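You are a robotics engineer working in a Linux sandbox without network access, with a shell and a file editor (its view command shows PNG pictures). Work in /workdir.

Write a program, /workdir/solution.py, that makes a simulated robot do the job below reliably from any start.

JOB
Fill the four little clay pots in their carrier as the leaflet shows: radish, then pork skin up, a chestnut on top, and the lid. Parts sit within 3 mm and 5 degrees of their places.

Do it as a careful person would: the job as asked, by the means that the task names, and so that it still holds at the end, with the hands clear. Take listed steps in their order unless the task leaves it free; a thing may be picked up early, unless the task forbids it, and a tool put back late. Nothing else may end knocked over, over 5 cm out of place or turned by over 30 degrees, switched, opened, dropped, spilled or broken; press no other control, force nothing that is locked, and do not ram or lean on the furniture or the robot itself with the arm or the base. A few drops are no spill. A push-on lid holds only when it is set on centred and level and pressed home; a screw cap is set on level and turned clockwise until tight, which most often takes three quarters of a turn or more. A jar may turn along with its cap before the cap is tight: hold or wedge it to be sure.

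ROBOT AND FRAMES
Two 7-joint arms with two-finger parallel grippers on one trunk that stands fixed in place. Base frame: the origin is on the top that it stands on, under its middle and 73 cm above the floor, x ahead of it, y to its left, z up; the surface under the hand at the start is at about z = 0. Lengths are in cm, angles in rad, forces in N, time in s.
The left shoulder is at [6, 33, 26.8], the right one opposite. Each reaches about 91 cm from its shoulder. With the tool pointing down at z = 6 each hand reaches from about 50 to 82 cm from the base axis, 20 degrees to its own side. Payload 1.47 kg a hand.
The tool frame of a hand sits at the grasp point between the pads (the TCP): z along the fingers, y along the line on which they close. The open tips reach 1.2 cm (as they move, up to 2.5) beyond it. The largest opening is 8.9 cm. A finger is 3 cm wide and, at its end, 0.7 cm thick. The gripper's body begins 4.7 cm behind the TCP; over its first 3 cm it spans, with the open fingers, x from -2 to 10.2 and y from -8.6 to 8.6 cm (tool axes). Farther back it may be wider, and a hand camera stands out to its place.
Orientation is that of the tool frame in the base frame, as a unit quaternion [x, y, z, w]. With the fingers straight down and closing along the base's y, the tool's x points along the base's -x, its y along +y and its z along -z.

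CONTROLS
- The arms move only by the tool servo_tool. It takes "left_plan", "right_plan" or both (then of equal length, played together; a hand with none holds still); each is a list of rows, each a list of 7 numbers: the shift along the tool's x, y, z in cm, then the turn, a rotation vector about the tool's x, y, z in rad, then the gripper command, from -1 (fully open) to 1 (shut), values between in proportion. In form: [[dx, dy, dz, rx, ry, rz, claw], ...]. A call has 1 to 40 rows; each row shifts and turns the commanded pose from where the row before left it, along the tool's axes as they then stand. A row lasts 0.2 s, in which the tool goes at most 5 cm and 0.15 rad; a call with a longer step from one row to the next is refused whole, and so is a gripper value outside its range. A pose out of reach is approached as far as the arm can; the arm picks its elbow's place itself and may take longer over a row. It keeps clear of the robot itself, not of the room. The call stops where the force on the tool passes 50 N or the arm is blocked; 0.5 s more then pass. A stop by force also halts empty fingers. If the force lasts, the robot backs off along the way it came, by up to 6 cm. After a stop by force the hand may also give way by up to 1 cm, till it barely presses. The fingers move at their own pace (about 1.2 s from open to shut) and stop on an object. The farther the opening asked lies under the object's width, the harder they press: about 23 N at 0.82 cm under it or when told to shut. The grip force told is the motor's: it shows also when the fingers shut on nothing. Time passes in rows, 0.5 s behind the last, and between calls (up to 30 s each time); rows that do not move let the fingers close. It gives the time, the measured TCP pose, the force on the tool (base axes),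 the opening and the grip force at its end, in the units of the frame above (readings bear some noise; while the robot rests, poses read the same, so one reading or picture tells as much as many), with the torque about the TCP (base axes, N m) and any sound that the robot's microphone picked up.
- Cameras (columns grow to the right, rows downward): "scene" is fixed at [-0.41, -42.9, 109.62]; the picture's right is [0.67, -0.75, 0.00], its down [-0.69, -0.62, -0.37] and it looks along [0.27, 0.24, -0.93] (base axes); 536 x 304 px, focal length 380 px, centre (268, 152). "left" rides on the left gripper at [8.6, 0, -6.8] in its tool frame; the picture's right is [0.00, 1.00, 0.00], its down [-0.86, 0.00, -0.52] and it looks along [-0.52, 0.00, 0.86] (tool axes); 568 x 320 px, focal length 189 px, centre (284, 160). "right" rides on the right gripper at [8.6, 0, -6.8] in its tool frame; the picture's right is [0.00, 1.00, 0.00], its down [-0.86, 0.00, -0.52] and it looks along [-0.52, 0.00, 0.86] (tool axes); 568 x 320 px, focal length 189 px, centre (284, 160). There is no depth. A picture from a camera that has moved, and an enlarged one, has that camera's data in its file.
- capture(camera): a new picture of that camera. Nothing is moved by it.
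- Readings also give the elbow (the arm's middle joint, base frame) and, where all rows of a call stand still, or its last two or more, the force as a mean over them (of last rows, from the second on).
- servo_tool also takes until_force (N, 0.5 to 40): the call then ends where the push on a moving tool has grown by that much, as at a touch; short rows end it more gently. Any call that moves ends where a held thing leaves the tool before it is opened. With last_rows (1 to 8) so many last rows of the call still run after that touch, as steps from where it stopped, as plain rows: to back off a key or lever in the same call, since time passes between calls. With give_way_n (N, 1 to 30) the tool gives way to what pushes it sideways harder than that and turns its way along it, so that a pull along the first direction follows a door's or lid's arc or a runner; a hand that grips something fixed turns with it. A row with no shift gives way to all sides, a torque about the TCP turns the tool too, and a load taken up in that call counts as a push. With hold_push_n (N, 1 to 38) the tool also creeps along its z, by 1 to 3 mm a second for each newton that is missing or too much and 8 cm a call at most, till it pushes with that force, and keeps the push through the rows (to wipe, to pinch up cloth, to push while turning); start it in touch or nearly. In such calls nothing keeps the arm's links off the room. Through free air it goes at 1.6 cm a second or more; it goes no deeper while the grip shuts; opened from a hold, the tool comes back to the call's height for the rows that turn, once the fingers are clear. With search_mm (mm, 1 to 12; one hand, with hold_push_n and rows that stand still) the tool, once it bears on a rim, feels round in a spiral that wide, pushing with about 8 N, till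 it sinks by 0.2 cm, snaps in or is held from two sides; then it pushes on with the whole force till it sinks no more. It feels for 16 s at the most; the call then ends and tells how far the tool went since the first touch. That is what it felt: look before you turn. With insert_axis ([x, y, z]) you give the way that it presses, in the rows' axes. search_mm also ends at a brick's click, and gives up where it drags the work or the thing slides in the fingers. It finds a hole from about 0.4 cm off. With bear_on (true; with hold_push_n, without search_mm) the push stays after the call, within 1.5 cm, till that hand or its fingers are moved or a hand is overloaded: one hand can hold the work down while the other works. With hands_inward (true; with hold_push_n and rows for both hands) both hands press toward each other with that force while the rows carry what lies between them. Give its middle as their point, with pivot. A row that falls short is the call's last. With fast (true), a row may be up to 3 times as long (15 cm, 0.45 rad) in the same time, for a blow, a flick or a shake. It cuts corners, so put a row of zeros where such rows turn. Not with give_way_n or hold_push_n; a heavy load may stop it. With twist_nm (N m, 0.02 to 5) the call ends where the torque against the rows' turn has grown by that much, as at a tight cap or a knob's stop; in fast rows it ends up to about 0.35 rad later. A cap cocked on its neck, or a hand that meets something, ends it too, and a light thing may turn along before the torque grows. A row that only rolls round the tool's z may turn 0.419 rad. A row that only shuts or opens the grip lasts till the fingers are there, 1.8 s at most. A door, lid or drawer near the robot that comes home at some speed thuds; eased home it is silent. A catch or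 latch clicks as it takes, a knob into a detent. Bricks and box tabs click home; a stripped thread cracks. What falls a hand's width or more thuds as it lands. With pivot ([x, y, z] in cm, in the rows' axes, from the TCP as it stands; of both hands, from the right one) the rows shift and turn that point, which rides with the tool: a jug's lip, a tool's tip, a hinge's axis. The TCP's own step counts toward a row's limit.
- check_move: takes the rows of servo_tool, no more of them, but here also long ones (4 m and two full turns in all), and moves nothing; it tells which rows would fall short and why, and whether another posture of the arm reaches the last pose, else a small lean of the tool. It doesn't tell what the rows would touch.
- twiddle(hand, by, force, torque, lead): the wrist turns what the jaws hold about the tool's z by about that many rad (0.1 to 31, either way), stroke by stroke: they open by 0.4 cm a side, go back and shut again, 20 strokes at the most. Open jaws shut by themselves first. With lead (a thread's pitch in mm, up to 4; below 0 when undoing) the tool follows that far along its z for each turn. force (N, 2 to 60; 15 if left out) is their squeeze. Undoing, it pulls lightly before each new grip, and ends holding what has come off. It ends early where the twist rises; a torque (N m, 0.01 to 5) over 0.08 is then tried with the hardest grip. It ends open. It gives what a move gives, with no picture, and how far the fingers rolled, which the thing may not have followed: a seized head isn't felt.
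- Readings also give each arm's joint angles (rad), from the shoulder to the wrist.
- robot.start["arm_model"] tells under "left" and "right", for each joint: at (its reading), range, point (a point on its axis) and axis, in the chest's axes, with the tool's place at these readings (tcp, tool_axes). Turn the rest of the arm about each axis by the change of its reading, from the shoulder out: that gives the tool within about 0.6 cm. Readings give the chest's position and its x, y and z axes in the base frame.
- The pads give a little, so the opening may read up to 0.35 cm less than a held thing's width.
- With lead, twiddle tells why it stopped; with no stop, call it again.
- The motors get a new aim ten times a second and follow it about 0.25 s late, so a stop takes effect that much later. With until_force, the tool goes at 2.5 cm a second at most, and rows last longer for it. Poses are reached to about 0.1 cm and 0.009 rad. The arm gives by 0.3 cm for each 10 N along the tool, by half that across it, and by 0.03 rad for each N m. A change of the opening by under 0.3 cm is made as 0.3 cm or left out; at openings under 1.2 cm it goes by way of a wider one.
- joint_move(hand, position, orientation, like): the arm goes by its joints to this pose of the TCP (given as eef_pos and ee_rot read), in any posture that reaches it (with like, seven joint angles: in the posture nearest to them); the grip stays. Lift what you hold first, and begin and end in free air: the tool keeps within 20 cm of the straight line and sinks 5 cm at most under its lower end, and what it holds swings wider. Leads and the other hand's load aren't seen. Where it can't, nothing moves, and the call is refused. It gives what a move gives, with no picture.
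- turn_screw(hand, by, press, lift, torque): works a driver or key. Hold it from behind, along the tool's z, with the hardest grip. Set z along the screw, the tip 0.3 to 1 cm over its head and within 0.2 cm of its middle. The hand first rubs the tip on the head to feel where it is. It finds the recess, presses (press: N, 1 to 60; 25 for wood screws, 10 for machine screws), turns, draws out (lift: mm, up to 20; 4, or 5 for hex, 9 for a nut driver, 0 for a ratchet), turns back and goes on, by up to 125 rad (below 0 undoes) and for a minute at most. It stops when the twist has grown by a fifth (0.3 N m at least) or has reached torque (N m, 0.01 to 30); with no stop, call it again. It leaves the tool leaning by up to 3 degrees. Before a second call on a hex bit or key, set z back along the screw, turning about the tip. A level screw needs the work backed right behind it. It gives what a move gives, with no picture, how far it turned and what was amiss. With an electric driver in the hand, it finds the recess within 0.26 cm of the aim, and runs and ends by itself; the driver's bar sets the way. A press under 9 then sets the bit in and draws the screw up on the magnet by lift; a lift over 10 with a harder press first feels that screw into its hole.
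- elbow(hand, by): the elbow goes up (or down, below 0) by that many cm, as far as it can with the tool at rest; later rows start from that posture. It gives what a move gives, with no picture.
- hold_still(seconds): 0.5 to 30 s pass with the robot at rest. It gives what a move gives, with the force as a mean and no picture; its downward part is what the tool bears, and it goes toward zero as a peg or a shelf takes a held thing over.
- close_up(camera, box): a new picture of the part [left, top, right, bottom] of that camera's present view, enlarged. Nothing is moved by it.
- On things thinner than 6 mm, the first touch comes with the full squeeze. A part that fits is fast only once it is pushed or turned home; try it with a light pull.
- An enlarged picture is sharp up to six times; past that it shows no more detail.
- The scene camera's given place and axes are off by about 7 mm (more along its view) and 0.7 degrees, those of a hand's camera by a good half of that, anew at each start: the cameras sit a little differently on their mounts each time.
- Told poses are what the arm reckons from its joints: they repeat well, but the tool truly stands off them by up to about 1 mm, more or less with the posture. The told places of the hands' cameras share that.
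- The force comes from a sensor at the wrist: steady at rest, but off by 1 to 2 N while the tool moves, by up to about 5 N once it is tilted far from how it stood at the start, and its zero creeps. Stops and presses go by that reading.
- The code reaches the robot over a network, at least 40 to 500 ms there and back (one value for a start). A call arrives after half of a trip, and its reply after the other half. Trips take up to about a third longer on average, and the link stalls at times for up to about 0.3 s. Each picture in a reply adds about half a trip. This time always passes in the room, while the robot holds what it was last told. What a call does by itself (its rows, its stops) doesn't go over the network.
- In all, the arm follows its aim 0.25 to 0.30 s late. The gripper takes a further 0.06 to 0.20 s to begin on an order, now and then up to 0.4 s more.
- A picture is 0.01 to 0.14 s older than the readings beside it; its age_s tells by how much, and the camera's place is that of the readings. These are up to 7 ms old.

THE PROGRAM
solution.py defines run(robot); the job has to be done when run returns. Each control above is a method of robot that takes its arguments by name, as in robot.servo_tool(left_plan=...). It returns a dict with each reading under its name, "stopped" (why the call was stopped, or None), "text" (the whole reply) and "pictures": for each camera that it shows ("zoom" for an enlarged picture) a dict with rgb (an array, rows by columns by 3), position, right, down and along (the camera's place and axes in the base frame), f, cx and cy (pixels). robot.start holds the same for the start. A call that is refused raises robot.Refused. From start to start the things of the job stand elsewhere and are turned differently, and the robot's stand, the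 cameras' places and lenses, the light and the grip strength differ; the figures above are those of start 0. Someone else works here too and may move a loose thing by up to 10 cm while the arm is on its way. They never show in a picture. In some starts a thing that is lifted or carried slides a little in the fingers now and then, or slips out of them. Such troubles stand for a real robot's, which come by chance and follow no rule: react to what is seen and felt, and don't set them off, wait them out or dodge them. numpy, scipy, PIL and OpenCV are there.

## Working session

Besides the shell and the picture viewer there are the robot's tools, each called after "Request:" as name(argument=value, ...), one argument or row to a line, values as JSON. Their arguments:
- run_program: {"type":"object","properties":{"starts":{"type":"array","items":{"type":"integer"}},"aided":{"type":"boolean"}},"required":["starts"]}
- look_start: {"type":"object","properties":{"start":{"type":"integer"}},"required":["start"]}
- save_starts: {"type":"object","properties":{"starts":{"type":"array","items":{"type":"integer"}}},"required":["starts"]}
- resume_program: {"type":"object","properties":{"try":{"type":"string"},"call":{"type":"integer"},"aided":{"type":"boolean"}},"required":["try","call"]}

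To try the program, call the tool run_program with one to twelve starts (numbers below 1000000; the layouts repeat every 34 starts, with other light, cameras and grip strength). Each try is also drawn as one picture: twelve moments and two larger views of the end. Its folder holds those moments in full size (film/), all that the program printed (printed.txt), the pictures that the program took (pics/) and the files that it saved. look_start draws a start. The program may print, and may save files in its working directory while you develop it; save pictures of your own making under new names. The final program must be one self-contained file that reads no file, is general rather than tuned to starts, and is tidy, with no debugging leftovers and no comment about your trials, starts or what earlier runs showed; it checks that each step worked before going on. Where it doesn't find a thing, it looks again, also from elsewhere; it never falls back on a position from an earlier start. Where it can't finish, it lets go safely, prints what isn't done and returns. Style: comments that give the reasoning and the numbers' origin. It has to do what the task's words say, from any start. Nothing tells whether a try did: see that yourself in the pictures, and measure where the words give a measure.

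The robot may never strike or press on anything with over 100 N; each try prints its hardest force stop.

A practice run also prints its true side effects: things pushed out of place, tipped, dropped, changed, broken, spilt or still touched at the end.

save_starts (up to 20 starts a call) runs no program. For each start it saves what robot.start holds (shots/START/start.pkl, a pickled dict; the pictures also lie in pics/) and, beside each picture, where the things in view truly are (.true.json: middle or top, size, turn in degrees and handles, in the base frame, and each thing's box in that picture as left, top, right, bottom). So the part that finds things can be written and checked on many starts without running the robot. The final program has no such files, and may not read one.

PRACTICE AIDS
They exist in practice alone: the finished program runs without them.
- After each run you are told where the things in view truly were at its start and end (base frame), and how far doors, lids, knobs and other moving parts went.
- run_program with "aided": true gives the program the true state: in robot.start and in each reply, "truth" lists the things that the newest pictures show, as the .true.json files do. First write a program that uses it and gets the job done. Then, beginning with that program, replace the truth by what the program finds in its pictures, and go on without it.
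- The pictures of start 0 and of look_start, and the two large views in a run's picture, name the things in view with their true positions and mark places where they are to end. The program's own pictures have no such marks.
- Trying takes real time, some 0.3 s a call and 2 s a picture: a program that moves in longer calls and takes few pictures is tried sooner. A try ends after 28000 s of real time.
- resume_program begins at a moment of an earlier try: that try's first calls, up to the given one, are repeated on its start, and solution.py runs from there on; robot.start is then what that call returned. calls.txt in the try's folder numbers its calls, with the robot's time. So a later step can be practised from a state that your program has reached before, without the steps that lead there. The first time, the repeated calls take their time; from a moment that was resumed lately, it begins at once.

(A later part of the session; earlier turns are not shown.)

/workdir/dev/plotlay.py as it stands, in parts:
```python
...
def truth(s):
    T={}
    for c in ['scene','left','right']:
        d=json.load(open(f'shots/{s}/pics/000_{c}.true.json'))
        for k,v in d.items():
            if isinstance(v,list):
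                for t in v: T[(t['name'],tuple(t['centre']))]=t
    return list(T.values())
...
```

```bash
cd /workdir/dev; sed -n 1,360p src/d_job.py
```

```text
# ---------------------------------------------------------------- the job

# Ways to look at a thing: (pitch of the hand, angle of the line of sight from the fingers' axis).
# The fingers hide what lies beyond 0.6, and the picture ends at -0.16.
FROM_ABOVE = [(-0.3, 0.33), (0, 0.25), (0.3, 0.25)]
ASLANT = [(0, 0.54), (0.3, 0.45), (-0.3, 0.58)]
HEADINGS = np.arange(24) * PI / 12

# Where an arm looks for parts: ahead of the carrier's middle, and out to the arm's own side.
LOOKOUTS = [(10, 20), (-7, 30), (8, 42), (-12, 10), (14, 0), (-10, -12), (8, -25)]

# The job allows 0.3 and 5 degrees; the pictures measure to about 0.08 and 1 degree.
SHIFT_LIMIT, TURN_LIMIT = 0.2, np.radians(3.3)


class Job:
    def __init__(self, robot):
        self.robot = robot
        self.arms = {side: Arm(robot, side) for side in ("left", "right")}
        self.arm = self.arms["right"]
        self.carrier = None
        self.leaflet = None                     # the middle of its foot
        self.loose = []                         # the parts that are not in place
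        self.stacks = [[] for _ in RECESSES]    # those that are, from the pot up
        self.unchecked = []                     # recesses whose top part has to be looked at
        self.measured = set()                   # (side, recess) where that arm knows the pot
        self.corrections = Counter()            # by (kind, recess)
        self.duds = []                          # loose parts with which nothing could be done
        self.mishaps = []                       # parts as they were last seen before going astray
        self.lead = None                        # the one of those that is being looked for
        self.origin = None                      # the hand's pose when it took its load
        self.doubt = False                      # whether the carrier may have been moved
        self.alarms = set()                     # (kind, recess) for which that was thought before
        self.kind = POT                         # what is being put in
        self.swap_arms = False                  # whether the less handy arm has to do it

    # ---- what is where

    def things(self):
        placed = list(itertools.chain(*self.stacks))
        return [self.carrier] * bool(self.carrier) + placed + self.loose

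    def terrain(self, without=()):
        # Till the leaflet has been found, the hands only go back, away from it.
        leaflet = (90, 0) if self.leaflet is None else self.leaflet
        return Terrain([t for t in self.things() if t not in without], leaflet,
                       [arm.shoulder for arm in self.arms.values()] + [(0, 0)])

    def masks(self, views, thing):
        others = self.things() + ([self.arm.carried()] if self.arm.load else [])
        return [view.free_of(others, thing) for view in views]

    def surface(self, places, views):
        """Height of what a thing would lie on at these places: top, tray, carrier or recess."""
        around = np.zeros(len(places))
        for view in views:
            pixels = view.project(places[:, None] * (1, 1, 0) + ring(2.7, TRAY, 8))
            around = np.maximum(around, sample(view.colours["tray"], pixels).mean(1))
        local = apply(inverse(self.carrier.T), places)[:, :2]
        sunk = norm(local[:, None] - RECESSES[:, :2]).min(1) < 2.0
        return np.where(abs(local).max(1) < 10.6, 2.0 - sunk, TRAY * (around > 0.35))

    def target(self, kind, recess):
        """Where a part belongs.  A pot has 0.27 of play in its recess: the lid has to follow
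        it, and the food goes halfway, so that it is central to both."""
        T = self.carrier.T @ pose(RECESSES[recess])
        if kind is not POT:
            T[:2, 3] += (self.stacks[recess][0].T - T)[:2, 3] * (1 if kind is LID else 0.5)
        T[2, 3] = kind.seat
        return T

    def waiting(self, kind):
        """The recesses where this kind of part comes next."""
        return [i for i, stack in enumerate(self.stacks) if len(stack) == STEPS.index(kind)]

    def next_kind(self):
        return next((kind for kind in STEPS if self.waiting(kind)), None)

    def astray(self, thing):
        """Whether a part lies where one of its kind may have fallen."""
        return any(m.kind is thing.kind and apart(m.T, thing.T) < 18 for m in self.mishaps)

    # ---- looking

    def camera_poses(self, point, ways, distance, headings=None):
        """Hand poses that see the point from this far, the handiest first."""
        arm, terrain, cloud, found = self.arm, self.terrain(), hand_skin(8.9), []
        if headings is None:
            headings = np.r_[heading_of(arm.aim), HEADINGS]
        for (rank, (pitch, angle)), heading in itertools.product(enumerate(ways), headings):
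            R = pointing(heading, pitch)
            sight = np.array([-np.sin(angle), 0, np.cos(angle)])
            for back in (0, 3, 6, 10):
                T = pose(point - R @ (arm.eye[:3, 3] + (distance + back) * sight), R)
                if arm.reaches(T) and not arm.cramp(T) and terrain.overlap(T, cloud, 1.4, RIM) < -GAP:
                    line = point - np.arange(5, distance)[:, None] * (R @ sight)
                    hidden = (terrain.under(line, 0.2) > line[:, 2]).any()
                    swing = abs(arm.twist(T) - arm.present_twist())
                    found.append((swing + 2 * rank + back / 3 + 3 * hidden, T))
                    break
        return cheapest_first(found)

    def view_from(self, poses, point=None, radius=None):
        """A list of one picture, from the first of these poses that works; else an empty one."""
        if self.arm.travel([[T] for T in poses], self.terrain()) is None:
            return []
        if self.arm.opening < 8.9:
            self.arm.jaws(8.9)
        return [self.arm.snap(point, radius)]

    def look(self, thing, *ways_in_turn, spare=1.0):
        """Enlarged pictures of a thing, one for each list of ways."""
        kind, views = thing.kind, []
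        for ways in ways_in_turn:
            views += self.view_from(self.camera_poses(thing.middle, ways, 13 + kind.radius),
                                    thing.middle, norm(kind.points - kind.middle).max() + spare)
        if not views:
            raise OutOfReach(f"found no way to look at the {kind.name}")
        return views

    def wide_view(self, point, distance=38):
        ways = [(-0.3, 0.4), (0, 0.4), (0.3, 0.4)]
        return self.view_from(self.camera_poses(np.r_[point[:2], 0], ways, distance))

    def fit_carrier(self, views):
        masks = self.masks(views, self.carrier)
        return fit(self.carrier, views, masks, ON_A_SURFACE, (0.6, 0.4, 0.3))

    def carrier_stays(self, views):
        """In place, 0.55 to 0.9 of the outline of carrier and pots lies on edges in the
        pictures; a centimetre or more away, 0.2 to 0.4 of it does."""
        seen = [fit(thing, views, self.masks(views, thing), IN_PLACE, (0.3, 0.15))
                for thing in [self.carrier] + [stack[0] for stack in self.stacks if stack]]
        print("stays %.2f" % (sum(t.score * t.extent for t in seen) / max(sum(t.extent for t in seen), 1)))  # DBG
        return sum((thing.score - 0.47) * thing.extent for thing in seen) > 0

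    def spot_carrier(self, views, centre, yaw):
        """Searches these pictures for the carrier, within 25 cm and 45 degrees of a guess."""
        probes = carrier_probes([bool(stack) for stack in self.stacks])
        far, near = np.arange(-25, 25, 0.7), np.arange(-1, 1.1, 0.25)
        wide = grid(centre[0] + far[abs(far) < 16], centre[1] + far, yaw + np.arange(-6, 7) * 0.12)
        (x, y, yaw), _ = best_placing(views, probes, wide)
        (x, y, yaw), value = best_placing(views, probes, grid(x + near, y + near, yaw + near / 10))
        print("carrier", np.round([x, y, np.degrees(yaw), value], 2))  # DBG
        if value > 0.6:
            self.move_carrier(pose((x, y, 0), about_z(yaw)))
            self.move_carrier(self.fit_carrier(views).T)
        return value > 0.6

    def check_carrier(self):
        """Finds the carrier, wherever it may have been moved to, and measures it anew."""
        old, views = self.carrier.T, []
        for aside in (0, 12, -12):
            views += self.wide_view(old[:2, 3] + (0, aside))
            if not views:
                continue
            if self.carrier_stays(views) or self.spot_carrier(views, old[:2, 3], yaw_of(old)):
                self.detect(views)
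                seen = self.fit_carrier(self.look(self.carrier, FROM_ABOVE, ASLANT))
                print("carrier anew", show(seen), "moved %.2f" % apart(seen.T, old))  # DBG
                moved = apart(seen.T, old) > 0.1 or abs(wrap(yaw_of(seen.T) - yaw_of(old))) > 0.01
                self.move_carrier(seen.T if moved else old)
                self.measured.clear()
                self.doubt = seen.score < 0.4
                if not self.doubt:
                    return
        raise Setback("the carrier is not in sight")

    def move_carrier(self, T):
        """What stands in the carrier moves with it."""
        T = pose(T[:3, 3] * (1, 1, 0), about_z(yaw_of(T)))
        for thing in itertools.chain(*self.stacks):
            thing.T = T @ inverse(self.carrier.T) @ thing.T
        self.carrier = Thing(CARRIER, T)

    def spot_leaflet(self, views):
        x, y = self.carrier.T[:2, 3]
        near = grid(np.arange(x + 8, x + 40, 0.4), np.arange(y - 25, y + 25, 0.5), (0,))
        (x, y, _), value = best_placing(views, leaflet_probes(), near)
        print("leaflet", np.round([x, y, value], 2))  # DBG
        if value > 0.9:
            self.leaflet = (x, y)
        return value > 0.9

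    def detect(self, views, wanted=None):
        """Brings the list of loose parts up to date, as far as these pictures show them."""
        if not views:
            return
        x, y = self.leaflet
        places = grid(np.arange(-8, x + WALL, 0.5), np.arange(y - 65, y + 60, 0.5), (0,))
        places = places[(places[:, 0] < x - 1) | (abs(places[:, 1] - y) > LEAFLET_HALF + 1)]
        masks = [view.free.copy() for view in views]
        for view, free in zip(views, masks):
            view.paint(free, leaflet_body(x, y), 0.2)
            for thing in itertools.chain(*self.stacks):
                view.paint(free, apply(thing.T, thing.kind.points), 0.2)
        found = []
        for kind in STEPS:
            if all(len(stack) > STEPS.index(kind) for stack in self.stacks):
                continue
            hint = np.zeros(len(places), bool)
            for view, free in zip(views, masks):
                pixels = view.project(places + kind.middle + (0, 0, TRAY))
                hint |= view.sees(pixels, free) & (sample(view.colours[kind.colour], pixels) > 0.6)
            spots = places[hint]
            if len(spots) == 0:
                continue
            spots[:, 2] = self.surface(spots, views)
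            R = about_z(yaw_of(self.carrier.T))
            values, _ = match_views(kind, R, spots, views, masks)
            while values.max() > 0.4:
                k = values.argmax()
                found.append(Thing(kind, pose(spots[k], R), values[k]))
                values[norm(spots - spots[k]) < 1.5 * kind.radius] = 0
        kept, steps = [], (-0.7, 0, 0.7)
        for old in self.loose:
            clear = [np.minimum(a, b) for a, b in zip(masks, self.masks(views, old))]
            near = old.T[:3, 3] + grid(steps, steps, (0,))
            values, shown = match_views(old.kind, old.T[:3, :3], near, views, clear)
            if shown.min() < 0.8:
                kept.append(old)
            elif values.max() > 0.4:
                old.score = (old.score + values.max()) / 2
                kept.append(old)
            elif self.promise(old) > 1.05:
                self.mishaps.append(old)        # someone has moved it

        def rank(thing):
            """Big parts explain their pixels first: a bit of a lid looks much like pork."""
            return thing.score + 0.1 * thing.kind.radius + 0.15 * (thing in kept) \
                + 0.25 * (thing.kind is wanted)

        self.loose = []
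        pots = [stack[0] for stack in self.stacks if stack]
        for thing in sorted(kept + found, key=rank, reverse=True):
            if any(apart(thing.T, t.T) < 0.75 * (thing.kind.radius + t.kind.radius)
                   for t in self.loose + pots):
                continue
            value, _ = match_views(thing.kind, thing.T[:3, :3], thing.T[None, :3, 3], views, masks)
            if thing in kept or value[0] > 0.4:
                self.loose.append(thing)
                for view, free in zip(views, masks):
                    view.paint(free, apply(thing.T, thing.kind.points), 0.3)

    def lookouts(self):
        side = np.sign(self.arm.shoulder[1])
        return self.carrier.T[:2, 3] + np.array(LOOKOUTS) * (1, side)

    # ---- getting ready

    def park(self):
        """The arm swings out and back: only then is its shoulder's housing clear of the work."""
        terrain = self.terrain()
        if not any([self.arm.stand_aside(bearing, terrain) for bearing in (1.2, 2.2)]):
            raise Setback(f"could not park the {self.arm.side} arm")

    def take_arm(self, side):
        old, new = self.arm, self.arms[side]
        if new is not old:
            self.park()
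            self.arm = new
            # Each arm reckons its place up to 1 mm off, so each goes by its own measurement.
            if old.saw_carrier is not None and new.saw_carrier is not None:
                bias = new.saw_carrier - old.saw_carrier
                self.move_carrier(pose(bias * (norm(bias) < 0.3)) @ self.carrier.T)

    def find_station(self):
        """The hands go up and back, where nothing stands, and the left one looks ahead."""
        for arm in (self.arms["right"], self.arms["left"]):
            x, y, _ = arm.aim[:3, 3]
            arm.back_off(pose((min(x, 38), y, 33), arm.aim[:3, :3]))
        self.take_arm("left")
        views = []
        for y in (-5, -17, 10):
            self.arm.wood = None
            views += self.view_from(self.camera_poses(np.array([30, y, 0]), [(-0.2, 0.4)], 42, (0.1, 0.5)))
            # Of the carrier's four equal turns, the leaflet's has the ears running left to right.
            if views and self.spot_carrier(views, (30, y), -PI / 2) and self.spot_leaflet(views):
                return self.detect(views)
        raise Setback("the carrier and the leaflet are not in sight")

    def calibrate(self):
        """Six looks at the empty carrier, from three sides and two heights, off its middle."""
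        arm, views = self.arm, []
        if arm.wood is None:
            self.detect(self.wide_view(self.carrier.T[:2, 3] + (0, -10)))
        centre = self.carrier.T[:3, 3] + (0, 0, 2)
        stations = [(1.3, 30, 0.5, 8), (3.1, 30, 0.35, -8), (4.9, 30, 0.5, 7),
                    (4.9, 22, 0.4, -5), (3.1, 22, 0.45, 5), (1.3, 22, 0.4, -5)]
        for twist, distance, angle, aside in stations[::1 if arm.present_twist() < PI else -1]:
            heading = arm.bearing(centre) + twist
            point = centre + about_z(heading) @ (0, aside, 0)
            poses = self.camera_poses(point, [(0, angle)], distance, heading + np.array([0, 0.5, -0.5]))
            views += self.view_from(poses, centre, 10)
        if len(views) < 4:
            raise Setback("could not get round the carrier")
        mount, T, share = fit_mount(views, self.carrier)
        print("mount", arm.side, np.round(mount, 4), np.round(T[:2, 3], 2), np.degrees(yaw_of(T)), share)  # DBG
        if share < 0.85:
            self.doubt = True
            raise Setback("the pictures of the carrier do not agree")
        arm.mount, arm.saw_carrier = mount, T[:3, 3]
        self.move_carrier(T)
        self.detect([view for spot in self.lookouts()[:2] for view in self.wide_view(spot, 40)])

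    # ---- taking a part

    def promise(self, thing):
        """Other people's things can look like a part, but lie far out, and not on a tray."""
        likely = self.astray(thing) or (abs(thing.T[2, 3] - TRAY) < 0.25) == (thing.kind in FOOD)
        failures = sum(d.kind is thing.kind and apart(d.T, thing.T) < 1.5 for d in self.duds)
        return thing.score - 0.004 * apart(thing.T, self.carrier.T) + 0.5 * likely - 0.4 * failures

    def choose(self, kind):
        """Of as many likely parts as are still needed, the nearest."""
        found = sorted((t for t in self.loose if t.kind is kind), key=self.promise, reverse=True)
        found = [t for t in found[:len(self.waiting(kind))]
                 if self.promise(t) > min(0.8, self.promise(found[0]) - 0.01)]
        return min(found, key=lambda t: apart(t.T, (self.lead or self.carrier).T), default=None)

    def find_part(self, kind):
        """A loose part of this kind as it lies now; looks all round if none is likely."""
        if self.lead:
            self.detect(self.wide_view(self.lead.middle, 28))
        guess, centre = self.choose(kind), self.carrier.T[:2, 3]
        views = self.wide_view(centre if guess is None else (centre + guess.T[:2, 3]) / 2, 34)
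        if not (views and self.carrier_stays(views)):
            self.check_carrier()
        self.detect(views)
        for spot in self.lookouts():
            guess = self.choose(kind)
            if guess and self.promise(guess) > 0.8:
                break
            self.detect(self.wide_view(spot, 30), kind)
        guess = self.choose(kind)
        if guess is None:
            raise OutOfReach(f"no {kind.name} is in sight")
        return guess

    def examine(self, guess):
        """The exact pose of a loose part, and the close pictures that show it."""
        kind = guess.kind
        views = self.look(guess, FROM_ABOVE, ASLANT, spare=2.2 if kind is CHESTNUT else 1)
        thing = locate(guess, views, self.masks(views, guess))
        print("examine", show(guess), show(thing))  # DBG
        self.loose.remove(guess)
        if thing.score < kind.sure:
            if self.promise(guess) > 1.05:
                self.mishaps.append(guess)
                self.lead = guess
            self.duds.append(guess)
            raise Setback(f"the {kind.name} is not where it seemed to be")
        floor = self.surface(thing.T[None, :3, 3], views)[0]
        if abs(thing.T[2, 3] - floor) < 0.25:
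            thing.T[2, 3] = floor
        self.loose.append(thing)
        return thing, views
```

```bash
cd /workdir/dev; sed -n 361,710p src/d_job.py
```

```text
    def room(self, T, width, terrain):
        """The widest margin that the hand keeps all round at this pose; 0 if it does not fit."""
        if not self.arm.reaches(T):
            return 0
        return next((m for m in (1.4, 0.6, 0.2) if terrain.overlap(T, hand_skin(width), m) < 0), 0)

    def set_downs(self, held, target, terrain, twist):
        """(cost, hand pose) for each way to put a thing, held like this, on its target."""
        arm, kind, found = self.arm, held.kind, []
        if kind.period:
            turns = np.arange(0, 2 * PI - 0.1, kind.period)
        else:
            headings = np.r_[HEADINGS, arm.bearing(target[:3, 3]) + twist]
            turns = headings - heading_of(inverse(held.T)) - yaw_of(target)
        for angle in turns:
            T = target @ pose(R=about_z(angle)) @ inverse(held.T)
            room = self.room(T, kind.release, terrain)
            if room:
                found.append((0.5 * abs(arm.twist(T) - twist) + 0.3 / room + arm.strain(T), T))
        return found

    def grasps(self, thing, recess, views):
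        """Hand poses for taking a thing such that it can be put in its place, the best first."""
        arm, kind, found = self.arm, thing.kind, []
        stack, target = self.stacks[recess], self.target(kind, recess)
        terrain = self.terrain([thing] + (stack if apart(thing.T, target) < 1.5 else []))
        at_target = self.terrain([thing] + stack)
        # Food goes into the pot with the fingers upright; pots and lids allow a lean.
        for pitch in (0,) if kind in FOOD else (0, 0.3, -0.3, 0.55, -0.55):
            for heading in kind.grips if len(kind.grips) else HEADINGS:
                R = pointing(heading, pitch)
                hold = pose((0, 0, kind.touch) - kind.depth * R[:, 2], R)
                T = thing.T @ hold
                room = self.room(T, kind.opening, terrain)
                ways = room and self.set_downs(Thing(kind, inverse(hold)), target, at_target, arm.twist(T))
                if not ways:
                    continue
                cost = 0.3 * abs(arm.twist(T) - arm.present_twist()) + 0.3 / room \
                    + 6 * abs(pitch) + arm.strain(T) + min(cost for cost, _ in ways)
                if kind is POT:
                    cost += abs(wrap(heading, PI))
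                if kind is CHESTNUT:    # the tips go below the tray's rim: best along the tray
                    corners = apply(T, grid((-2, 2), (-3.3, 3.3), (2,)))
                    cost -= 3 * np.mean([sample(v.colours["tray"], v.project(corners)) for v in views])
                found.append((cost, T))
            if len(found) >= 4 and min(cost for cost, _ in found) < 2.5:
                break
        return cheapest_first(found)

    def pick(self, thing, grasps):
        arm, kind = self.arm, thing.kind
        rise = pose(thing.T[:3, 2] * (kind.height - kind.touch + kind.depth + 3.3))
        arm.opening = kind.opening
        way = arm.travel([[rise @ T, T] for T in grasps], self.terrain())
        if way is None:
            raise OutOfReach(f"found no way to take the {kind.name}")
        hover, grasp = way
        if abs(arm.width - kind.opening) > 0.3:
            arm.jaws(kind.opening)
        if arm.feel(grasp, 0.5, 3):
            short = arm.T[2, 3] - grasp[2, 3]
            print("touch at pick", np.round(arm.T[:3, 3] - grasp[:3, 3], 2))  # DBG
            if short > 0.45:
                arm.back_off(hover)
                raise Setback(f"the fingers met something on their way to the {kind.name}")
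            arm.straight(raised(grasp, short + 0.12))       # a rim: the grip is a little higher
        taken = arm.grasp(kind)
        print("gripped", kind.name, arm.width, arm.grip, "at", np.round(arm.T[:3, 3], 2))  # DBG
        load = Thing(kind, inverse(arm.T) @ thing.T, thing.score)
        across = apply(load.T, kind.solids[0])[:, 1]
        load.T[1, 3] -= (across.min() + across.max()) / 2       # the jaws centre it
        if not (taken and self.sees_load(load)):
            arm.jaws(kind.opening)
            arm.back_off(hover)
            raise Setback(f"the fingers did not get hold of the {kind.name}")
        self.loose.remove(thing)
        arm.load, self.origin, self.lead = load, arm.aim, None

    def sees_load(self, load):
        """Whether the part sits between the pads as it should."""
        arm = self.arm
        guess = Thing(load.kind, arm.T @ load.T)
        view = arm.snap(guess.middle, 4.5 if load.kind in FOOD else 6)
        seen = fit(guess, [view], [view.free], (0.5, 0.03, 0.5, 0.01, 0.15, 0.05),
                   (0.3, 0.2, 0.12, 0.1), arm.T[:3, :3])
        print("held", load.kind.name, np.round((seen.middle - guess.middle) @ arm.T[:3, :3], 2), "score %.2f" % seen.score)  # DBG
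        return seen.score > 0.2 and norm(seen.middle - guess.middle) < 0.7

    # ---- setting it down

    def put(self, recess):
        arm, kind = self.arm, self.arm.load.kind
        stack, target = self.stacks[recess], self.target(kind, recess)
        top = max([CARRIER.height] + [t.T[2, 3] + t.kind.height for t in stack])
        ways = []
        for T in cheapest_first(self.set_downs(arm.load, target, self.terrain(stack), arm.present_twist())):
            tips = apply(T, hand_skin(round(kind.width, 1)))[:, 2].min()
            # Round a radish the fingers get only 0.8 into the pot, so it drops the rest, flat.
            end = raised(T, top - 0.7 - tips) if kind is RADISH else T
            ways.append([raised(T, top + GAP - kind.seat), end,
                         raised(T, max(top, kind.seat + kind.height) + 1 - tips)])
        way = arm.travel(ways, self.terrain())
        if way is None:
            raise OutOfReach(f"found no way to bring the {kind.name} to its place")
        hover, end, clear = way
        if (kind, recess) not in self.alarms and not self.carrier_stays([arm.snap()]):
            self.alarms.add((kind, recess))
            self.doubt = True
            raise Setback("the carrier is not where it was")
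        # Food is let go 1 mm up, so as not to shove what it lies on; clay goes on till it bears.
        touched = arm.feel(raised(end, 0.1), 0.25, 3) if kind in FOOD else arm.feel(raised(end, -0.5), 0.12, 3)
        print("touch", touched, np.round(arm.T[:3, 3] - end[:3, 3], 2))  # DBG
        if arm.T[2, 3] > end[2, 3] + 1.0:
            self.doubt = True
            arm.straight(hover)
            raise Setback(f"the {kind.name} met something on its way down")
        arm.load = None
        self.register(Thing(kind, target))
        arm.jaws(kind.release)
        arm.back_off(clear)

    def put_back(self):
        """Sets the load down where it came from, or, failing that, right below."""
        arm = self.arm
        origin, self.origin = self.origin, None
        if origin is not None and arm.travel([[raised(origin, 2.5), origin]], self.terrain()):
            arm.feel(raised(origin, -0.3), 0.15, 3)
        else:
            foot = apply(arm.T @ arm.load.T, arm.load.kind.points)[:, 2].min()
            arm.feel(raised(arm.aim, -foot - 0.3), 0.2, 3)
        thing, arm.load = arm.carried(), None
        self.register(thing)
        self.mishaps.append(thing)
        arm.jaws(thing.kind.release)

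    def register(self, thing):
        """Notes a part that has been let go: in its place if it is near one, else as loose."""
        for recess in self.waiting(thing.kind):
            if apart(thing.T, self.target(thing.kind, recess)) < 1.5:
                self.stacks[recess].append(thing)
                return self.unchecked.append(recess)
        self.loose.append(thing)

    def after_slip(self):
        """The part may have fallen into its place, or have jolted what was near."""
        arm = self.arm
        lost, arm.lost = arm.lost, None
        self.mishaps.append(lost)
        self.lead = lost
        for recess, stack in enumerate(self.stacks):
            gap = apart(lost.T, self.target(POT, recess))
            if gap < 5 and recess in self.waiting(lost.kind):
                stack.append(Thing(lost.kind, self.target(lost.kind, recess)))
            if gap < 9 and stack:
                self.unchecked.append(recess)
                self.measured -= {(side, recess) for side in self.arms}
        arm.jaws(lost.kind.release)     # shut fingers could hook a pot's wall
        arm.back_off(raised(arm.aim, 7))

    # ---- checking and correcting

    def measure_pot(self, recess, views):
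        old = self.stacks[recess][0]
        pot = fit(old, views, self.masks(views, old), (1, 1, 0.1, 0.004, 0.004, 0.1))
        print("pot", show(old), show(pot))  # DBG
        if pot.score < 0.5:
            self.doubt = True
            raise Setback("a pot is not where it was")
        old.T = pot.T
        self.measured.add((self.arm.side, recess))

    def look_into(self, recess):
        views = self.look(Thing(POT, raised(self.stacks[recess][0].T, 2)), FROM_ABOVE, spare=0)
        self.measure_pot(recess, views)
        return views

    def inspect(self, recess):
        """The top part of a stack as it really lies, whether it is seated, and the pictures."""
        guess = self.stacks[recess][-1]
        kind = guess.kind
        if kind in FOOD:
            views = self.look_into(recess)
            thing = refit(guess, views, self.masks(views, guess), (1, 1, 1.5, 0.004, 0.004, 0.3))
            print("raw", show(thing))  # DBG
            # One picture tells the distance badly: go along the line of sight to the known height.
            sight = apply(thing.T, (0, 0, kind.height)) - views[0].camera[:3, 3]
            thing.T[:3, 3] += sight * (kind.seat - thing.T[2, 3]) / sight[2]
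        else:
            views = self.look(guess, ASLANT, FROM_ABOVE)
            thing = refit(guess, views, self.masks(views, guess), ANY_WAY)
        level = tilt_of(thing.T) < TURN_LIMIT and abs(thing.T[2, 3] - kind.seat) < 0.25
        return thing, level, views

    def drag(self, thing, target):
        """Open fingers cannot get round radish or pork in the pot, but shut ones can push on
        its top with 4 N and slide it along."""
        arm, kind = self.arm, thing.kind
        terrain = self.terrain()
        tip = apply(thing.T, (0, 0, kind.height + 2.45))
        poses = [pose(tip, pointing(heading)) for heading in np.r_[heading_of(arm.aim), HEADINGS]]
        poses = [T for T in poses if abs(arm.twist(T) - PI) < PI - 0.6 and not arm.cramp(T)]
        arm.opening = 0
        way = arm.travel([[raised(T, 11.5 - tip[2]), T] for T in poses], terrain)
        if way is None:
            raise OutOfReach(f"found no way to push the {kind.name}")
        hover, contact = way
        arm.jaws(0)
        if not arm.feel(raised(contact, 0.5), 0.5, 3) and arm.feel(raised(contact, -0.4), 0.08, 2):
            start, shift = arm.aim, (target - thing.T)[:3, 3] * (1, 1, 0)
            shift *= 1 + 0.09 / max(norm(shift), 0.15)      # arm and pads give by about 1 mm
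            angle = wrap(yaw_of(target) - yaw_of(thing.T), kind.period) if kind.period else 0
            shares = np.clip(np.arange(-2, 9) / 6, 0, 1)     # at rest first, till the push is there
            arm.play([pose(start[:3, 3] + s * shift, about_z(s * angle) @ start[:3, :3])
                      for s in shares], hold_push_n=4)
        arm.back_off(raised(arm.aim, hover[2, 3] - arm.aim[2, 3]))

    def settle(self, recess):
        """Measures the top part of a stack, and accepts it or corrects it."""
        stack = self.stacks[recess]
        thing, level, views = self.inspect(recess)
        kind = thing.kind
        if thing.score < kind.sure - 0.1:
            print("missing", show(thing))  # DBG
            self.unchecked.remove(recess)
            self.lead = stack.pop()
            self.mishaps.append(self.lead)
            raise Setback(f"the {kind.name} is not in its place")
        stack[-1] = thing
        target = self.target(kind, recess)
        homes = [self.target(POT, recess), stack[0].T][kind is LID:]
        shift = max(apart(thing.T, home) for home in homes)
        angle = abs(wrap(yaw_of(thing.T) - yaw_of(target), kind.period)) if kind.period else 0
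        good = level and shift < SHIFT_LIMIT + 0.1 * (kind is LID) and angle < TURN_LIMIT
        print("placed", show(thing), "shift %.2f yaw %.1f" % (shift, np.degrees(angle)), "" if good else "CORRECT")  # DBG
        if good or self.corrections[kind, recess] >= 4:
            if not good:
                print(f"A {kind.name} stays {shift:.2f} cm and {np.degrees(angle):.1f} degrees off.")
            self.unchecked.remove(recess)
            self.measured.add((self.arm.side, recess))
            return
        self.corrections[kind, recess] += 1
        if kind in (RADISH, PORK):
            return self.drag(thing, target)
        self.unchecked.remove(recess)
        self.loose.append(stack.pop())
        try:
            self.pick(thing, self.grasps(thing, recess, views))
        except Setback:
            self.loose.remove(thing)
            self.register(thing)
            raise
        self.put(recess)

    # ---- the whole

    def place(self, kind):
        guess = self.find_part(kind)
        # The farthest recess first, so that nothing has to be carried past finished work.
        recess = max(self.waiting(kind), key=lambda i: apart(self.target(kind, i), guess.T))
        if kind is not POT and (self.arm.side, recess) not in self.measured:
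            self.look_into(recess)
        thing, views = self.examine(guess)
        try:
            self.pick(thing, self.grasps(thing, recess, views))
        except Setback:
            self.duds.append(thing)
            raise
        self.put(recess)

    def take_handy_arm(self):
        """Pots and radish lie to the left, the rest to the right."""
        self.take_arm("left" if (self.kind in (POT, RADISH)) != self.swap_arms else "right")

    def step(self):
        """Does the most urgent thing.  False when there is nothing left to do."""
        fresh = [arm for arm in self.arms.values() if arm.saw_carrier is None]
        if self.arm.lost:
            self.after_slip()
        elif self.arm.load:
            self.put_back()
        elif self.leaflet is None:
            self.find_station()
        elif self.doubt:
            self.check_carrier()
        elif fresh:
            self.take_arm(fresh[0].side)
            self.calibrate()
        elif self.unchecked:
            self.take_handy_arm()
            self.settle(self.unchecked[0])
        elif self.next_kind():
            self.kind = self.next_kind()
            print("==", self.kind.name, self.robot.n, self.robot.time)  # DBG
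            self.take_handy_arm()
            self.place(self.kind)
        else:
            return False
        return True

    def progress(self):
        return sum(map(len, self.stacks)) - len(self.unchecked)

    def work(self):
        """Goes on till all is done, or till 14 setbacks have come with no part gained."""
        best, setbacks = 0, 0
        while setbacks < 14:
            try:
                if not self.step():
                    return
            except (Setback, self.robot.Refused) as setback:
                print("SETBACK", self.robot.n, end=" ")  # DBG
                print("Trying again:", setback)
                setbacks += 1
                self.swap_arms ^= isinstance(setback, OutOfReach)
            if self.progress() > best:
                best, setbacks, self.swap_arms = self.progress(), 0, False

    def leave(self):
        """Sets down what is still held and takes the hand away."""
        for action in (self.put_back, self.put_back, self.park):
            try:
                if self.arm.load or action == self.park:
                    action()
            except (Setback, self.robot.Refused) as setback:
                print("Held up:", setback)

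    def report(self):
        for level, kind in enumerate(STEPS):
            missing = sum(len(stack) - (i in self.unchecked) <= level for i, stack in enumerate(self.stacks))
            if missing:
                print(f"Not done: {missing} of the 4 places still lack their {kind.name}.")
        if self.progress() == 4 * len(STEPS):
            print("All four pots are filled and lidded.")
        print("done", [len(s) for s in self.stacks], "time", self.robot.time)  # DBG


def run(robot):
    job = Job(robot)
    try:
        job.work()
    finally:
        job.leave()
        job.report()
```

```bash
cd /workdir/dev; cat build.sh; cat debug.py; cat rep.py; cat mkresume.py; cat exp_go.py; cat sum.sh; cat ed.py; ls; ls /workdir
```

```text
#!/bin/bash
# usage: build.sh [final|dev] [extra]
cd /workdir/dev
cat src/*.py > sol.py
if [ "$1" = final ]; then grep -v '# DBG$' sol.py > ../solution.py; else cat sol.py $2 debug.py > ../solution.py; fi
python3 -c "import ast;ast.parse(open('../solution.py').read())"


# ================= dev only
import pickle as _pk, time as _time
_LOG = []; _REAL = {}; _TRUTH = {}
_snap = Arm.snap
class _Spy:
    def __init__(s, r): s._r = r; s.start = r.start; s.Refused = r.Refused; s.n = 0; s.last = None; s.time = 0
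    def __getattr__(s, name):
        f = getattr(s._r, name)
        def call(**kw):
            s.n += 1; t0 = _time.time(); r = f(**kw); _REAL[name] = _REAL.get(name, 0) + _time.time() - t0; s.last = r; s.time = r.get('time_s', s.time)
            if name == 'check_move' and 'every row is in reach' not in r['text']: print('   CHECK', s.n, r['text'][:260].replace('\n', ' '))
            if name == 'servo_tool' and ('ound' in r['text']): print('   SOUND', s.n, [l for l in r['text'].split('\n') if 'ound' in l])
            return r
        return call
def _snap2(self, point=None, radius=None):
    v = _snap(self, point, radius); r = self.robot.last
    pic = list(r['pictures'].values())[0]
    v.n = self.robot.n; print('   pic', v.n, 'elbow', np.round(self.elbow)) if self.elbow[2] < 42 else 0; v.truth = r.get('truth')
    _LOG.append(dict(n=v.n, side=self.side, pic={k: pic[k] for k in pic if k != 'rgb'}, T=self.T, width=self.width, mount=self.mount, wood=self.wood,
                     point=point, truth=v.truth, things=[(t.kind.name, t.T.copy(), t.score) for t in _JOB[0].things()],
                     load=self.load and (self.load.kind.name, self.load.T), leaflet=_JOB[0].leaflet, stacks=[len(s) for s in _JOB[0].stacks]))
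    return v
Arm.snap = _snap2
_JOB = []
_init = Job.__init__
def _init2(self, robot):
    _init(self, robot); _JOB[:] = [self]
Job.__init__ = _init2
def show(t): return '%s(%.2f,%.2f,%.2f|%.0f t%.0f s%.2f)' % (t.kind.name, *t.T[:3, 3], np.degrees(yaw_of(t.T)), np.degrees(tilt_of(t.T)), t.score)
_run = run
def run(robot):
    t0 = _time.time()
    import sys, io
    out = sys.stdout; buf = open('log.txt', 'w'); sys.stdout = buf
    try: _run(_Spy(robot))
    except Exception:
        import traceback; traceback.print_exc(file=buf)
    finally:
        buf.write('real %s cpu %.0f\n' % ({k: round(v) for k, v in _REAL.items()}, _time.process_time()))
        sys.stdout = out; buf.close(); _pk.dump(_LOG, open('log.pkl', 'wb'))
        L = open('log.txt').read().strip().split('\n')
        print(L[-2][:150], '| real %.0f s' % (_time.time() - t0))
def _freeze(job):
    ids = {}
    def enc(x):
        if isinstance(x, Thing): return ('T', ids.setdefault(id(x), len(ids)), x.kind.name, x.T.tolist(), float(x.score))
        if isinstance(x, Kind): return ('K', x.name)
        if isinstance(x, Arm): return ('A', x.side)
        if isinstance(x, np.ndarray): return ('N', x.tolist())
        if isinstance(x, np.generic): return x.item()
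        if isinstance(x, Counter): return ('C', [(enc(k), v) for k, v in x.items()])
        if isinstance(x, dict): return ('D', [(k, enc(v)) for k, v in x.items() if k not in ('robot', 'arms')])
        if isinstance(x, (list, tuple, set)): return (type(x).__name__, [enc(v) for v in x])
        return x
    return enc(dict(job=job.__dict__, left=job.arms['left'].__dict__, right=job.arms['right'].__dict__))
_STATES = {}
_step = Job.step
def _step2(self):
    _STATES[self.robot.n] = _freeze(self); _pk.dump(_STATES, open('states.pkl', 'wb'))
    return _step(self)
Job.step = _step2
import sys,pickle,glob,numpy as np,cv2
sys.path.insert(0,'/workdir/dev')
from sol import *
def load(run):
    run=str(run).split('.'); run=glob.glob('/workdir/runs/%03d_start%s'%(int(run[0]),run[1] if len(run)>1 else '*'))[0]
    L=pickle.load(open(run+'/log.pkl','rb'))
    F=sorted([f for f in glob.glob(run+'/pics/*.png') if '/000_' not in f],key=lambda f:int(f.split('/')[-1].split('_')[0]))
    if len(F)!=len(L): print('pictures',len(F),'logged',len(L))
    for l,f in zip(L,F[-len(L):]): l['file']=f
    return L
K={k.name:k for k in STEPS+[CARRIER]}
def view(l,mount=None):
    pic=dict(l['pic'],rgb=cv2.imread(l['file'])[...,::-1].copy())
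    v=View(pic,l['mount'] if mount is None else mount,l['wood'],[apply(l['T'],b) for b in hand_bodies(l['width'])[:6]]); v.rgb=pic['rgb']; return v
def things(l): return [Thing(K[n],T,s) for n,T,s in l['things']]
def draw(v,ts,im=None,col=(0,255,0),mask=True,free=None):
    if im is None:
        im=v.rgb[...,::-1].copy()
        if mask: im[cv2.morphologyEx(v.free,cv2.MORPH_GRADIENT,np.ones((2,2)))>0]=(255,128,0)
    for t in ts:
        if v.local(t.middle)[2]<1: continue
        p,n,i=outline(t.kind,t.T,v,v.free if free is None else free)
        if len(p)==0: continue
        for u in v.project(apply(t.T,p)): cv2.circle(im,(int(round(u[0])),int(round(u[1]))),int(v.focal>200),col,-1)
    return im
def tile(ims,cols,sc=1):
    ims=[cv2.resize(i,None,fx=sc,fy=sc,interpolation=cv2.INTER_AREA) for i in ims]
    while len(ims)%cols: ims.append(ims[0]*0)
    cv2.imwrite('/workdir/dev/img/t.png',np.vstack([np.hstack(ims[i:i+cols]) for i in range(0,len(ims),cols)]))
def show(t): return '%s(%.2f,%.2f,%.2f|%.0f t%.0f s%.2f)' % (t.kind.name, *t.T[:3, 3], np.degrees(yaw_of(t.T)), np.degrees(tilt_of(t.T)), t.score)
class Fake:
    class Refused(Exception): pass
    def __init__(s,start): s.start=pickle.load(open('/workdir/shots/%d/start.pkl'%(start%34),'rb')); s.n=0; s.time=0
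exec(open('/workdir/dev/thaw.py').read())
def job_at(run,n):
    r,st=str(run).split('.'); S=pickle.load(open(glob.glob('/workdir/runs/%03d_start%s'%(int(r),st))[0]+'/states.pkl','rb'))
    return _thaw(S[max(k for k in S if k<=n)],Fake(int(st)))
if __name__=='__main__':
    # rep.py run cols scale n1 n2 ... : pictures with the model as it stood at the next picture
    L=load(sys.argv[1]); ims=[]
    for n in sys.argv[4:]:
        i=min(range(len(L)),key=lambda i:abs(L[i]['n']-int(n))); l=L[i]; v=view(l); nx=L[min(i+2,len(L)-1)]
        ts=things(nx)
        if l['load']: ts.append(Thing(K[l['load'][0]],l['T']@l['load'][1]))
        im=draw(v,ts); cv2.putText(im,str(l['n']),(3,16),0,0.6,(0,255,255),2); ims.append(im)
    tile(ims,int(sys.argv[2]),float(sys.argv[3]))
# mkresume.py RUN.START CALL exp.py -> solution.py that restores the job's state at the last step at or before CALL
import sys,pickle,subprocess,glob
r,s=sys.argv[1].split('.'); run=glob.glob('/workdir/runs/%03d_start%s'%(int(r),s))[0]
S=pickle.load(open(run+'/states.pkl','rb')); n=max(k for k in S if k<=int(sys.argv[2]))
src=open('/workdir/dev/thaw.py').read()+'''
_STATE = %r
def run(robot):
    robot.n = %d; job = _thaw(_STATE, robot)
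    experiment(job)
'''%(S[n],n)
open('/workdir/dev/_res.py','w').write(src+open(sys.argv[3]).read())
subprocess.run(['/workdir/dev/build.sh','dev','/workdir/dev/_res.py'])
print('resume',run.split('/')[-1],'at call',n)
def experiment(job):
    job.work(); job.leave(); job.report()
#!/bin/bash
# sum.sh RUN : the notable lines of each start
for d in $(ls -d /workdir/runs/$(printf %03d $1)_start* | sort -t t -k3 -n); do echo "--- $(basename $d) $(grep -c CHECK $d/log.txt) checks | $(grep '^done' $d/log.txt)"; grep -E "SETBACK|CORRECT|slip at|missing|Held up|Error|ALARM|SOUND|Not done" $d/log.txt | cut -c1-130 | head -${2:-8}; done
def sub(f,a,b,n=1):
    f='/workdir/dev/src/'+f; s=open(f).read(); assert a in s,(f,a); open(f,'w').write(s.replace(a,b) if n==0 else s.replace(a,b,n))
def between(f,a,b,new):
    f='/workdir/dev/src/'+f; s=open(f).read(); i=s.index(a); j=s.index(b,i) if b else len(s); open(f,'w').write(s[:i]+new+s[j:])
_res.py
build.sh
cal0.py
cal1.py
cal2.py
col.py
debug.py
e1.py
e2.py
e3.py
e4.py
ed.py
exp1.py
exp_a.py
exp_drag.py
exp_go.py
exp_nut.py
exp_post.py
exp_survey.py
feat.py
g.py
hov.pkl
img
layouts.txt
lib0.py
mkresume.py
mont.py
montage.py
mount0.pkl
mount1.pkl
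nut.npy
nut.py
plotlay.py
prof.py
rep.py
shape.py
slides.py
sol.py
src
src_v22
st.py
sum.sh
t1.py
t2.py
t3.py
t4.py
t5.py
t6.py
thaw.py
tr.py
tri.py
vis0.py
dev
pics
runs
shots
solution.py
start0
```

```bash
cd /workdir/dev; cat thaw.py; head -c 1500 layouts.txt; echo; ls ../shots | tr '\n' ' '; ls ../shots/26 ../shots/26/pics; cat plotlay.py; cat tr.py; cat st.py
```

```text
def _thaw(state, robot):
    K = {k.name: k for k in STEPS + [CARRIER]}; made = {}
    arms = {s: Arm.__new__(Arm) for s in ('left', 'right')}
    def dec(x):
        if not isinstance(x, tuple): return x
        if x[0] == 'T': return made.setdefault(x[1], Thing(K[x[2]], np.array(x[3]), x[4]))
        if x[0] == 'K': return K[x[1]]
        if x[0] == 'A': return arms[x[1]]
        if x[0] == 'N': return np.array(x[1])
        if x[0] == 'C': return Counter({dec(k): v for k, v in x[1]})
        if x[0] == 'D': return {k: dec(v) for k, v in x[1]}
        return dict(list=list, tuple=tuple, set=set)[x[0]](dec(v) for v in x[1])
    d = dec(state); init = Arm.__init__; Arm.__init__ = lambda *a: None
    job = Job(robot); Arm.__init__ = init
    job.__dict__.update(d['job']); job.arms = arms
    for s, a in arms.items(): a.__dict__.update(d[s]); a.robot = robot
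    return job
0 L [38.75, -5.57, 30.79] R [6.85, -73.05, 27.07] cam [ -0. -43. 110.] 379.7 188.6 188.6 (320, 568, 3)
     bamboo carrier (30.2,-19.1,1|-93) {(21.2, 21.2, 2.0)}
     braised pork squ (49,-22.6,1.8|-86) (49,-29.2,1.8|-96) (49,-35.8,1.8|-88) {(3.4, 3.4, 2.6)}
     glazed chestnut (26.3,-60.3,1.4|-95) (32.2,-60.9,1.4|-45) (38.2,-61.3,1.4|5) {(2.9, 2.8, 1.9)}
     little clay lid (27.1,-36.8,1.9|-88) (16.8,-37.2,1.9|-93) (39.1,-36.1,1.9|-89) {(8.0, 8.0, 3.7)}
     little clay pot (18.1,0.3,3.1|-44) (13.6,15.4,3.1|54) (37.3,0.1,3.1|10) {(9.4, 7.9, 6.2)}
     radish round (48,13.3,1.3|-90) (48,6.1,1.3|-90) (48,-1.1,1.3|-90) {(4.2, 4.2, 1.5)}
1 L [50.46, 2.04, 34.1] R [45.6, -45.01, 24.15] cam [ -30. -150.   98.] 417.6 188.6 188.6 (320, 568, 3)
     bamboo carrier (28.2,-9.5,1|-93) {(21.2, 21.2, 2.0)}
     braised pork squ (47.2,-11.1,1.8|-85) (47.3,-17.7,1.8|-95) (47.4,-24.3,1.8|-87) {(3.4, 3.4, 2.6)}
     glazed chestnut (23.9,-53.5,1.4|-91) (29.8,-53.7,1.4|-41) (35.8,-53.7,1.4|9) {(2.9, 2.8, 1.9)}
     little clay lid (20.6,-27.7,1.9|-87) (25.2,-40,1.9|-11) (36.9,-27,1.9|-87) {(8.0, 8.0, 3.7)}
     little clay pot (24.6,23.6,3.1|-164) (37.2,9.3,3.1|-1) (37.3,20,3.1|11) {(9.4, 7.9, 6.2)}
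     radish round (48,23.3,1.3|-90) (48,16.1,1.3|-90) (48,8.9,1.3|-90) {(4.2, 4.2, 1.5)}
2 L [45.53, -8.32, 29.77] R [36.05, -49.45, 35.02] cam [ -42. -118.   85.] 417.6 188.6 188.6 (320, 568, 3)
     bamboo carrier (30.8,-21,1|-95) {(21.2, 21.2, 2.0)}
     braised pork squ (49.3,-19.6,1.8|-86) (
0 1 10 11 12 13 14 15 16 17 18 19 2 20 21 22 23 24 25 26 27 28 29 3 30 31 32 33 4 5 6 7 8 9 ../shots/26:
pics
start.pkl

../shots/26/pics:
000_left.json
000_left.png
000_left.true.json
000_right.json
000_right.png
000_right.true.json
000_scene.json
000_scene.png
000_scene.true.json
import json,pickle,numpy as np,cv2
def truth(s):
    T={}
    for c in ['scene','left','right']:
        d=json.load(open(f'shots/{s}/pics/000_{c}.true.json'))
        for k,v in d.items():
            if isinstance(v,list):
                for t in v: T[(t['name'],tuple(t['centre']))]=t
    return list(T.values())
if __name__=='__main__':
  ims=[]
  K=1.9
  names=set()
  for s in range(34):
    im=np.full((150,310,3),255,np.uint8)
    P=lambda x,y:(int(150-y*K),int(130-x*K))
    for y in (33,-33): cv2.circle(im,P(6,y),int(6.3*K),(0,0,0),1)
    cv2.circle(im,P(0,0),2,(0,0,0),-1)
    for t in truth(s):
        n=t['name'];x,y,z=t['centre'];names.add(n)
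        col={'bamboo carrier':(0,180,220),'little clay pot':(0,0,200),'little clay lid':(200,0,200),'radish round':(120,120,120),'braised pork square':(0,60,120),'glazed chestnut':(0,160,0)}.get(n,(255,0,0))
        if n=='bamboo carrier':
            a=np.radians(t['yaw']);R=np.array([[np.cos(a),-np.sin(a)],[np.sin(a),np.cos(a)]])
            cv2.polylines(im,[np.array([P(*(np.array([x,y])+R@np.array(c)*10.6)) for c in [(1,1),(1,-1),(-1,-1),(-1,1)]])],True,col,1)
        else:
            cv2.circle(im,P(x,y),int(t['size'][1]/2*K),col,1)
            if 'pot' in n:
                a=np.radians(t['yaw']);cv2.line(im,P(x+4.7*np.cos(a),y+4.7*np.sin(a)),P(x-4.7*np.cos(a),y-4.7*np.sin(a)),col,1)
    cv2.putText(im,str(s),(3,15),0,0.5,(0,0,0),1);cv2.rectangle(im,(0,0),(309,149),(200,200,200),1)
    ims.append(im)
  ims.append(ims[0]*0)
  cv2.imwrite('dev/img/lay.png',np.vstack([np.hstack(ims[i*5:i*5+5]) for i in range(7)]))
  print(names)
  import collections
  D=collections.defaultdict(list)
  for s in range(34):
    for t in truth(s): D[t['name']].append(t['centre']+[t['yaw'],t['tilt']]+t['size'])
  for n,v in D.items():
    v=np.array(v);print(n,len(v),'\n  min',v.min(0),'\n  max',v.max(0))
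# truth of job parts at each picture where it changed
import sys; sys.path.insert(0,'/workdir/dev')
from rep import *
L=load(sys.argv[1]); lo=int(sys.argv[2]) if len(sys.argv)>2 else 0; hi=int(sys.argv[3]) if len(sys.argv)>3 else 1e9
seen=set()
N={'little clay pot':'pot','radish round':'radish','braised pork square':'pork','glazed chestnut':'nut','little clay lid':'lid','bamboo carrier':'carrier'}
for l in L:
    out=[]
    for x in l['truth'] or []:
        key=(x['name'],tuple(x['centre']),x['yaw'],x['tilt'])
        if key not in seen and (x['name'] in N or 'dish' in x['name'] or 'tray' in x['name']):
            seen.add(key); out.append('%s(%g,%g,%g|%g t%g)'%(N.get(x['name'],x['name']),*x['centre'],x['yaw'],x['tilt']))
    if out and lo<=l['n']<=hi: print(l['n'],'*' if l['load'] else '',*out)
# final truth of each part against its place, over all pictures of a run
import sys,glob; sys.path.insert(0,'/workdir/dev')
from rep import *
N={'little clay pot':POT,'radish round':RADISH,'braised pork square':PORK,'glazed chestnut':CHESTNUT,'little clay lid':LID}
def final(run):
    L=load(run); last={}; car=None
    for l in L:
        for x in l['truth'] or []:
            if x['name']=='bamboo carrier': car=x
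        for x in l['truth'] or []:
            k=N.get(x['name'])
            if k and car:
                C=pose((*car['centre'][:2],0),about_z(np.radians(car['yaw']))); p=apply(inverse(C),x['centre'])
                d=norm(RECESSES[:,:2]-p[:2]); r=d.argmin()
                if d[r]<1.5 and abs(p[2]-k.seat-k.height/2)<0.9: last[k.name,r]=(d[r],np.degrees(wrap(np.radians(x['yaw']-car['yaw']),k.period or 1e-9)),x['tilt'])
    return last
if __name__=='__main__':
  for f in sorted(glob.glob('/workdir/runs/%03d_start*'%int(sys.argv[1])),key=lambda f:int(f.split('start')[1])):
    s=f.split('start')[1]; F=final(sys.argv[1]+'.'+s); out=[]
    for k in STEPS:
        v=np.array([F[k.name,r] for r in range(4) if (k.name,r) in F])
        out.append('%s %d %.2f %.0f t%.0f'%(k.name[:4],len(v),*abs(v).max(0)) if len(v) else k.name[:4]+' 0')
    print(s,' | '.join(out))
```

```bash
cd /workdir; python3 dev/plotlay.py > /dev/null; python3 - <<'E'
import sys; sys.path.insert(0,'dev')
from plotlay import truth
import numpy as np
for s in (26,29,5,3,27):
    print(s)
    T=truth(s)
    for n in ['bamboo carrier','little clay pot','radish round','braised pork square','glazed chestnut','little clay lid']:
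        print('  ',n,[tuple(t['centre'][:2]) for t in T if t['name']==n])
E
```

```text
26
   bamboo carrier [(24.2, -19.2)]
   little clay pot [(15.3, -1.5), (10.3, 10.9), (31.5, 0.7), (29.8, 14.5)]
   radish round [(43.0, 13.3), (43.0, 6.1), (43.0, -1.1)]
   braised pork square [(44.3, -19.6), (44.3, -26.2), (44.3, -32.8)]
   glazed chestnut [(29.9, -57.6), (35.8, -57.3), (41.8, -56.8)]
   little clay lid [(17.7, -36.8), (17.7, -68.5)]
29
   bamboo carrier [(26.2, -19.6)]
   little clay pot [(15.5, 13.5), (32.3, -1.3), (29.4, 13.5)]
   radish round [(43.0, 13.3), (43.0, 6.1), (43.0, -1.1)]
   braised pork square [(42.8, -17.4), (42.8, -24.0), (42.8, -30.6)]
   glazed chestnut [(27.4, -59.4), (33.3, -59.8), (39.3, -60.0)]
   little clay lid [(19.8, -39.1), (16.2, -52.5), (33.1, -39.4)]
5
   bamboo carrier [(23.8, -14.5)]
   little clay pot [(16.2, 6.3), (4.2, 17.7), (31.1, 3.6)]
   radish round [(43.0, 18.3), (43.0, 11.1), (43.0, 3.9)]
   braised pork square [(43.8, -16.1), (43.6, -22.7), (43.4, -29.3)]
   glazed chestnut [(20.4, -57.5), (26.3, -58.4), (32.2, -59.1)]
   little clay lid [(20.1, -33.9), (19.5, -47.4), (33.8, -32.5)]
3
   bamboo carrier [(28.7, -21.0)]
   little clay pot [(23.3, -1.0), (15.7, 14.3), (36.2, -1.9), (35.0, 12.1)]
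   radish round [(48.0, 13.3), (48.0, 6.1), (48.0, -1.1)]
   braised pork square [(48.3, -20.7), (47.9, -27.3), (47.5, -33.9)]
   glazed chestnut [(23.4, -62.6), (29.3, -62.8), (35.3, -62.8)]
   little clay lid [(31.3, -50.5), (33.3, -38.5)]
27
   bamboo carrier [(25.6, -4.2)]
   little clay pot [(13.5, 12.6), (17.4, 24.2), (29.5, 13.3), (31.8, 27.2)]
   radish round [(43.0, 28.3), (43.0, 21.1), (43.0, 13.9)]
   braised pork square [(44.3, -4.6), (44.3, -11.2), (44.3, -17.8)]
   glazed chestnut [(20.9, -44.6), (26.9, -44.7), (32.9, -44.6)]
   little clay lid [(3.0, -44.3), (33.0, -32.2)]
```

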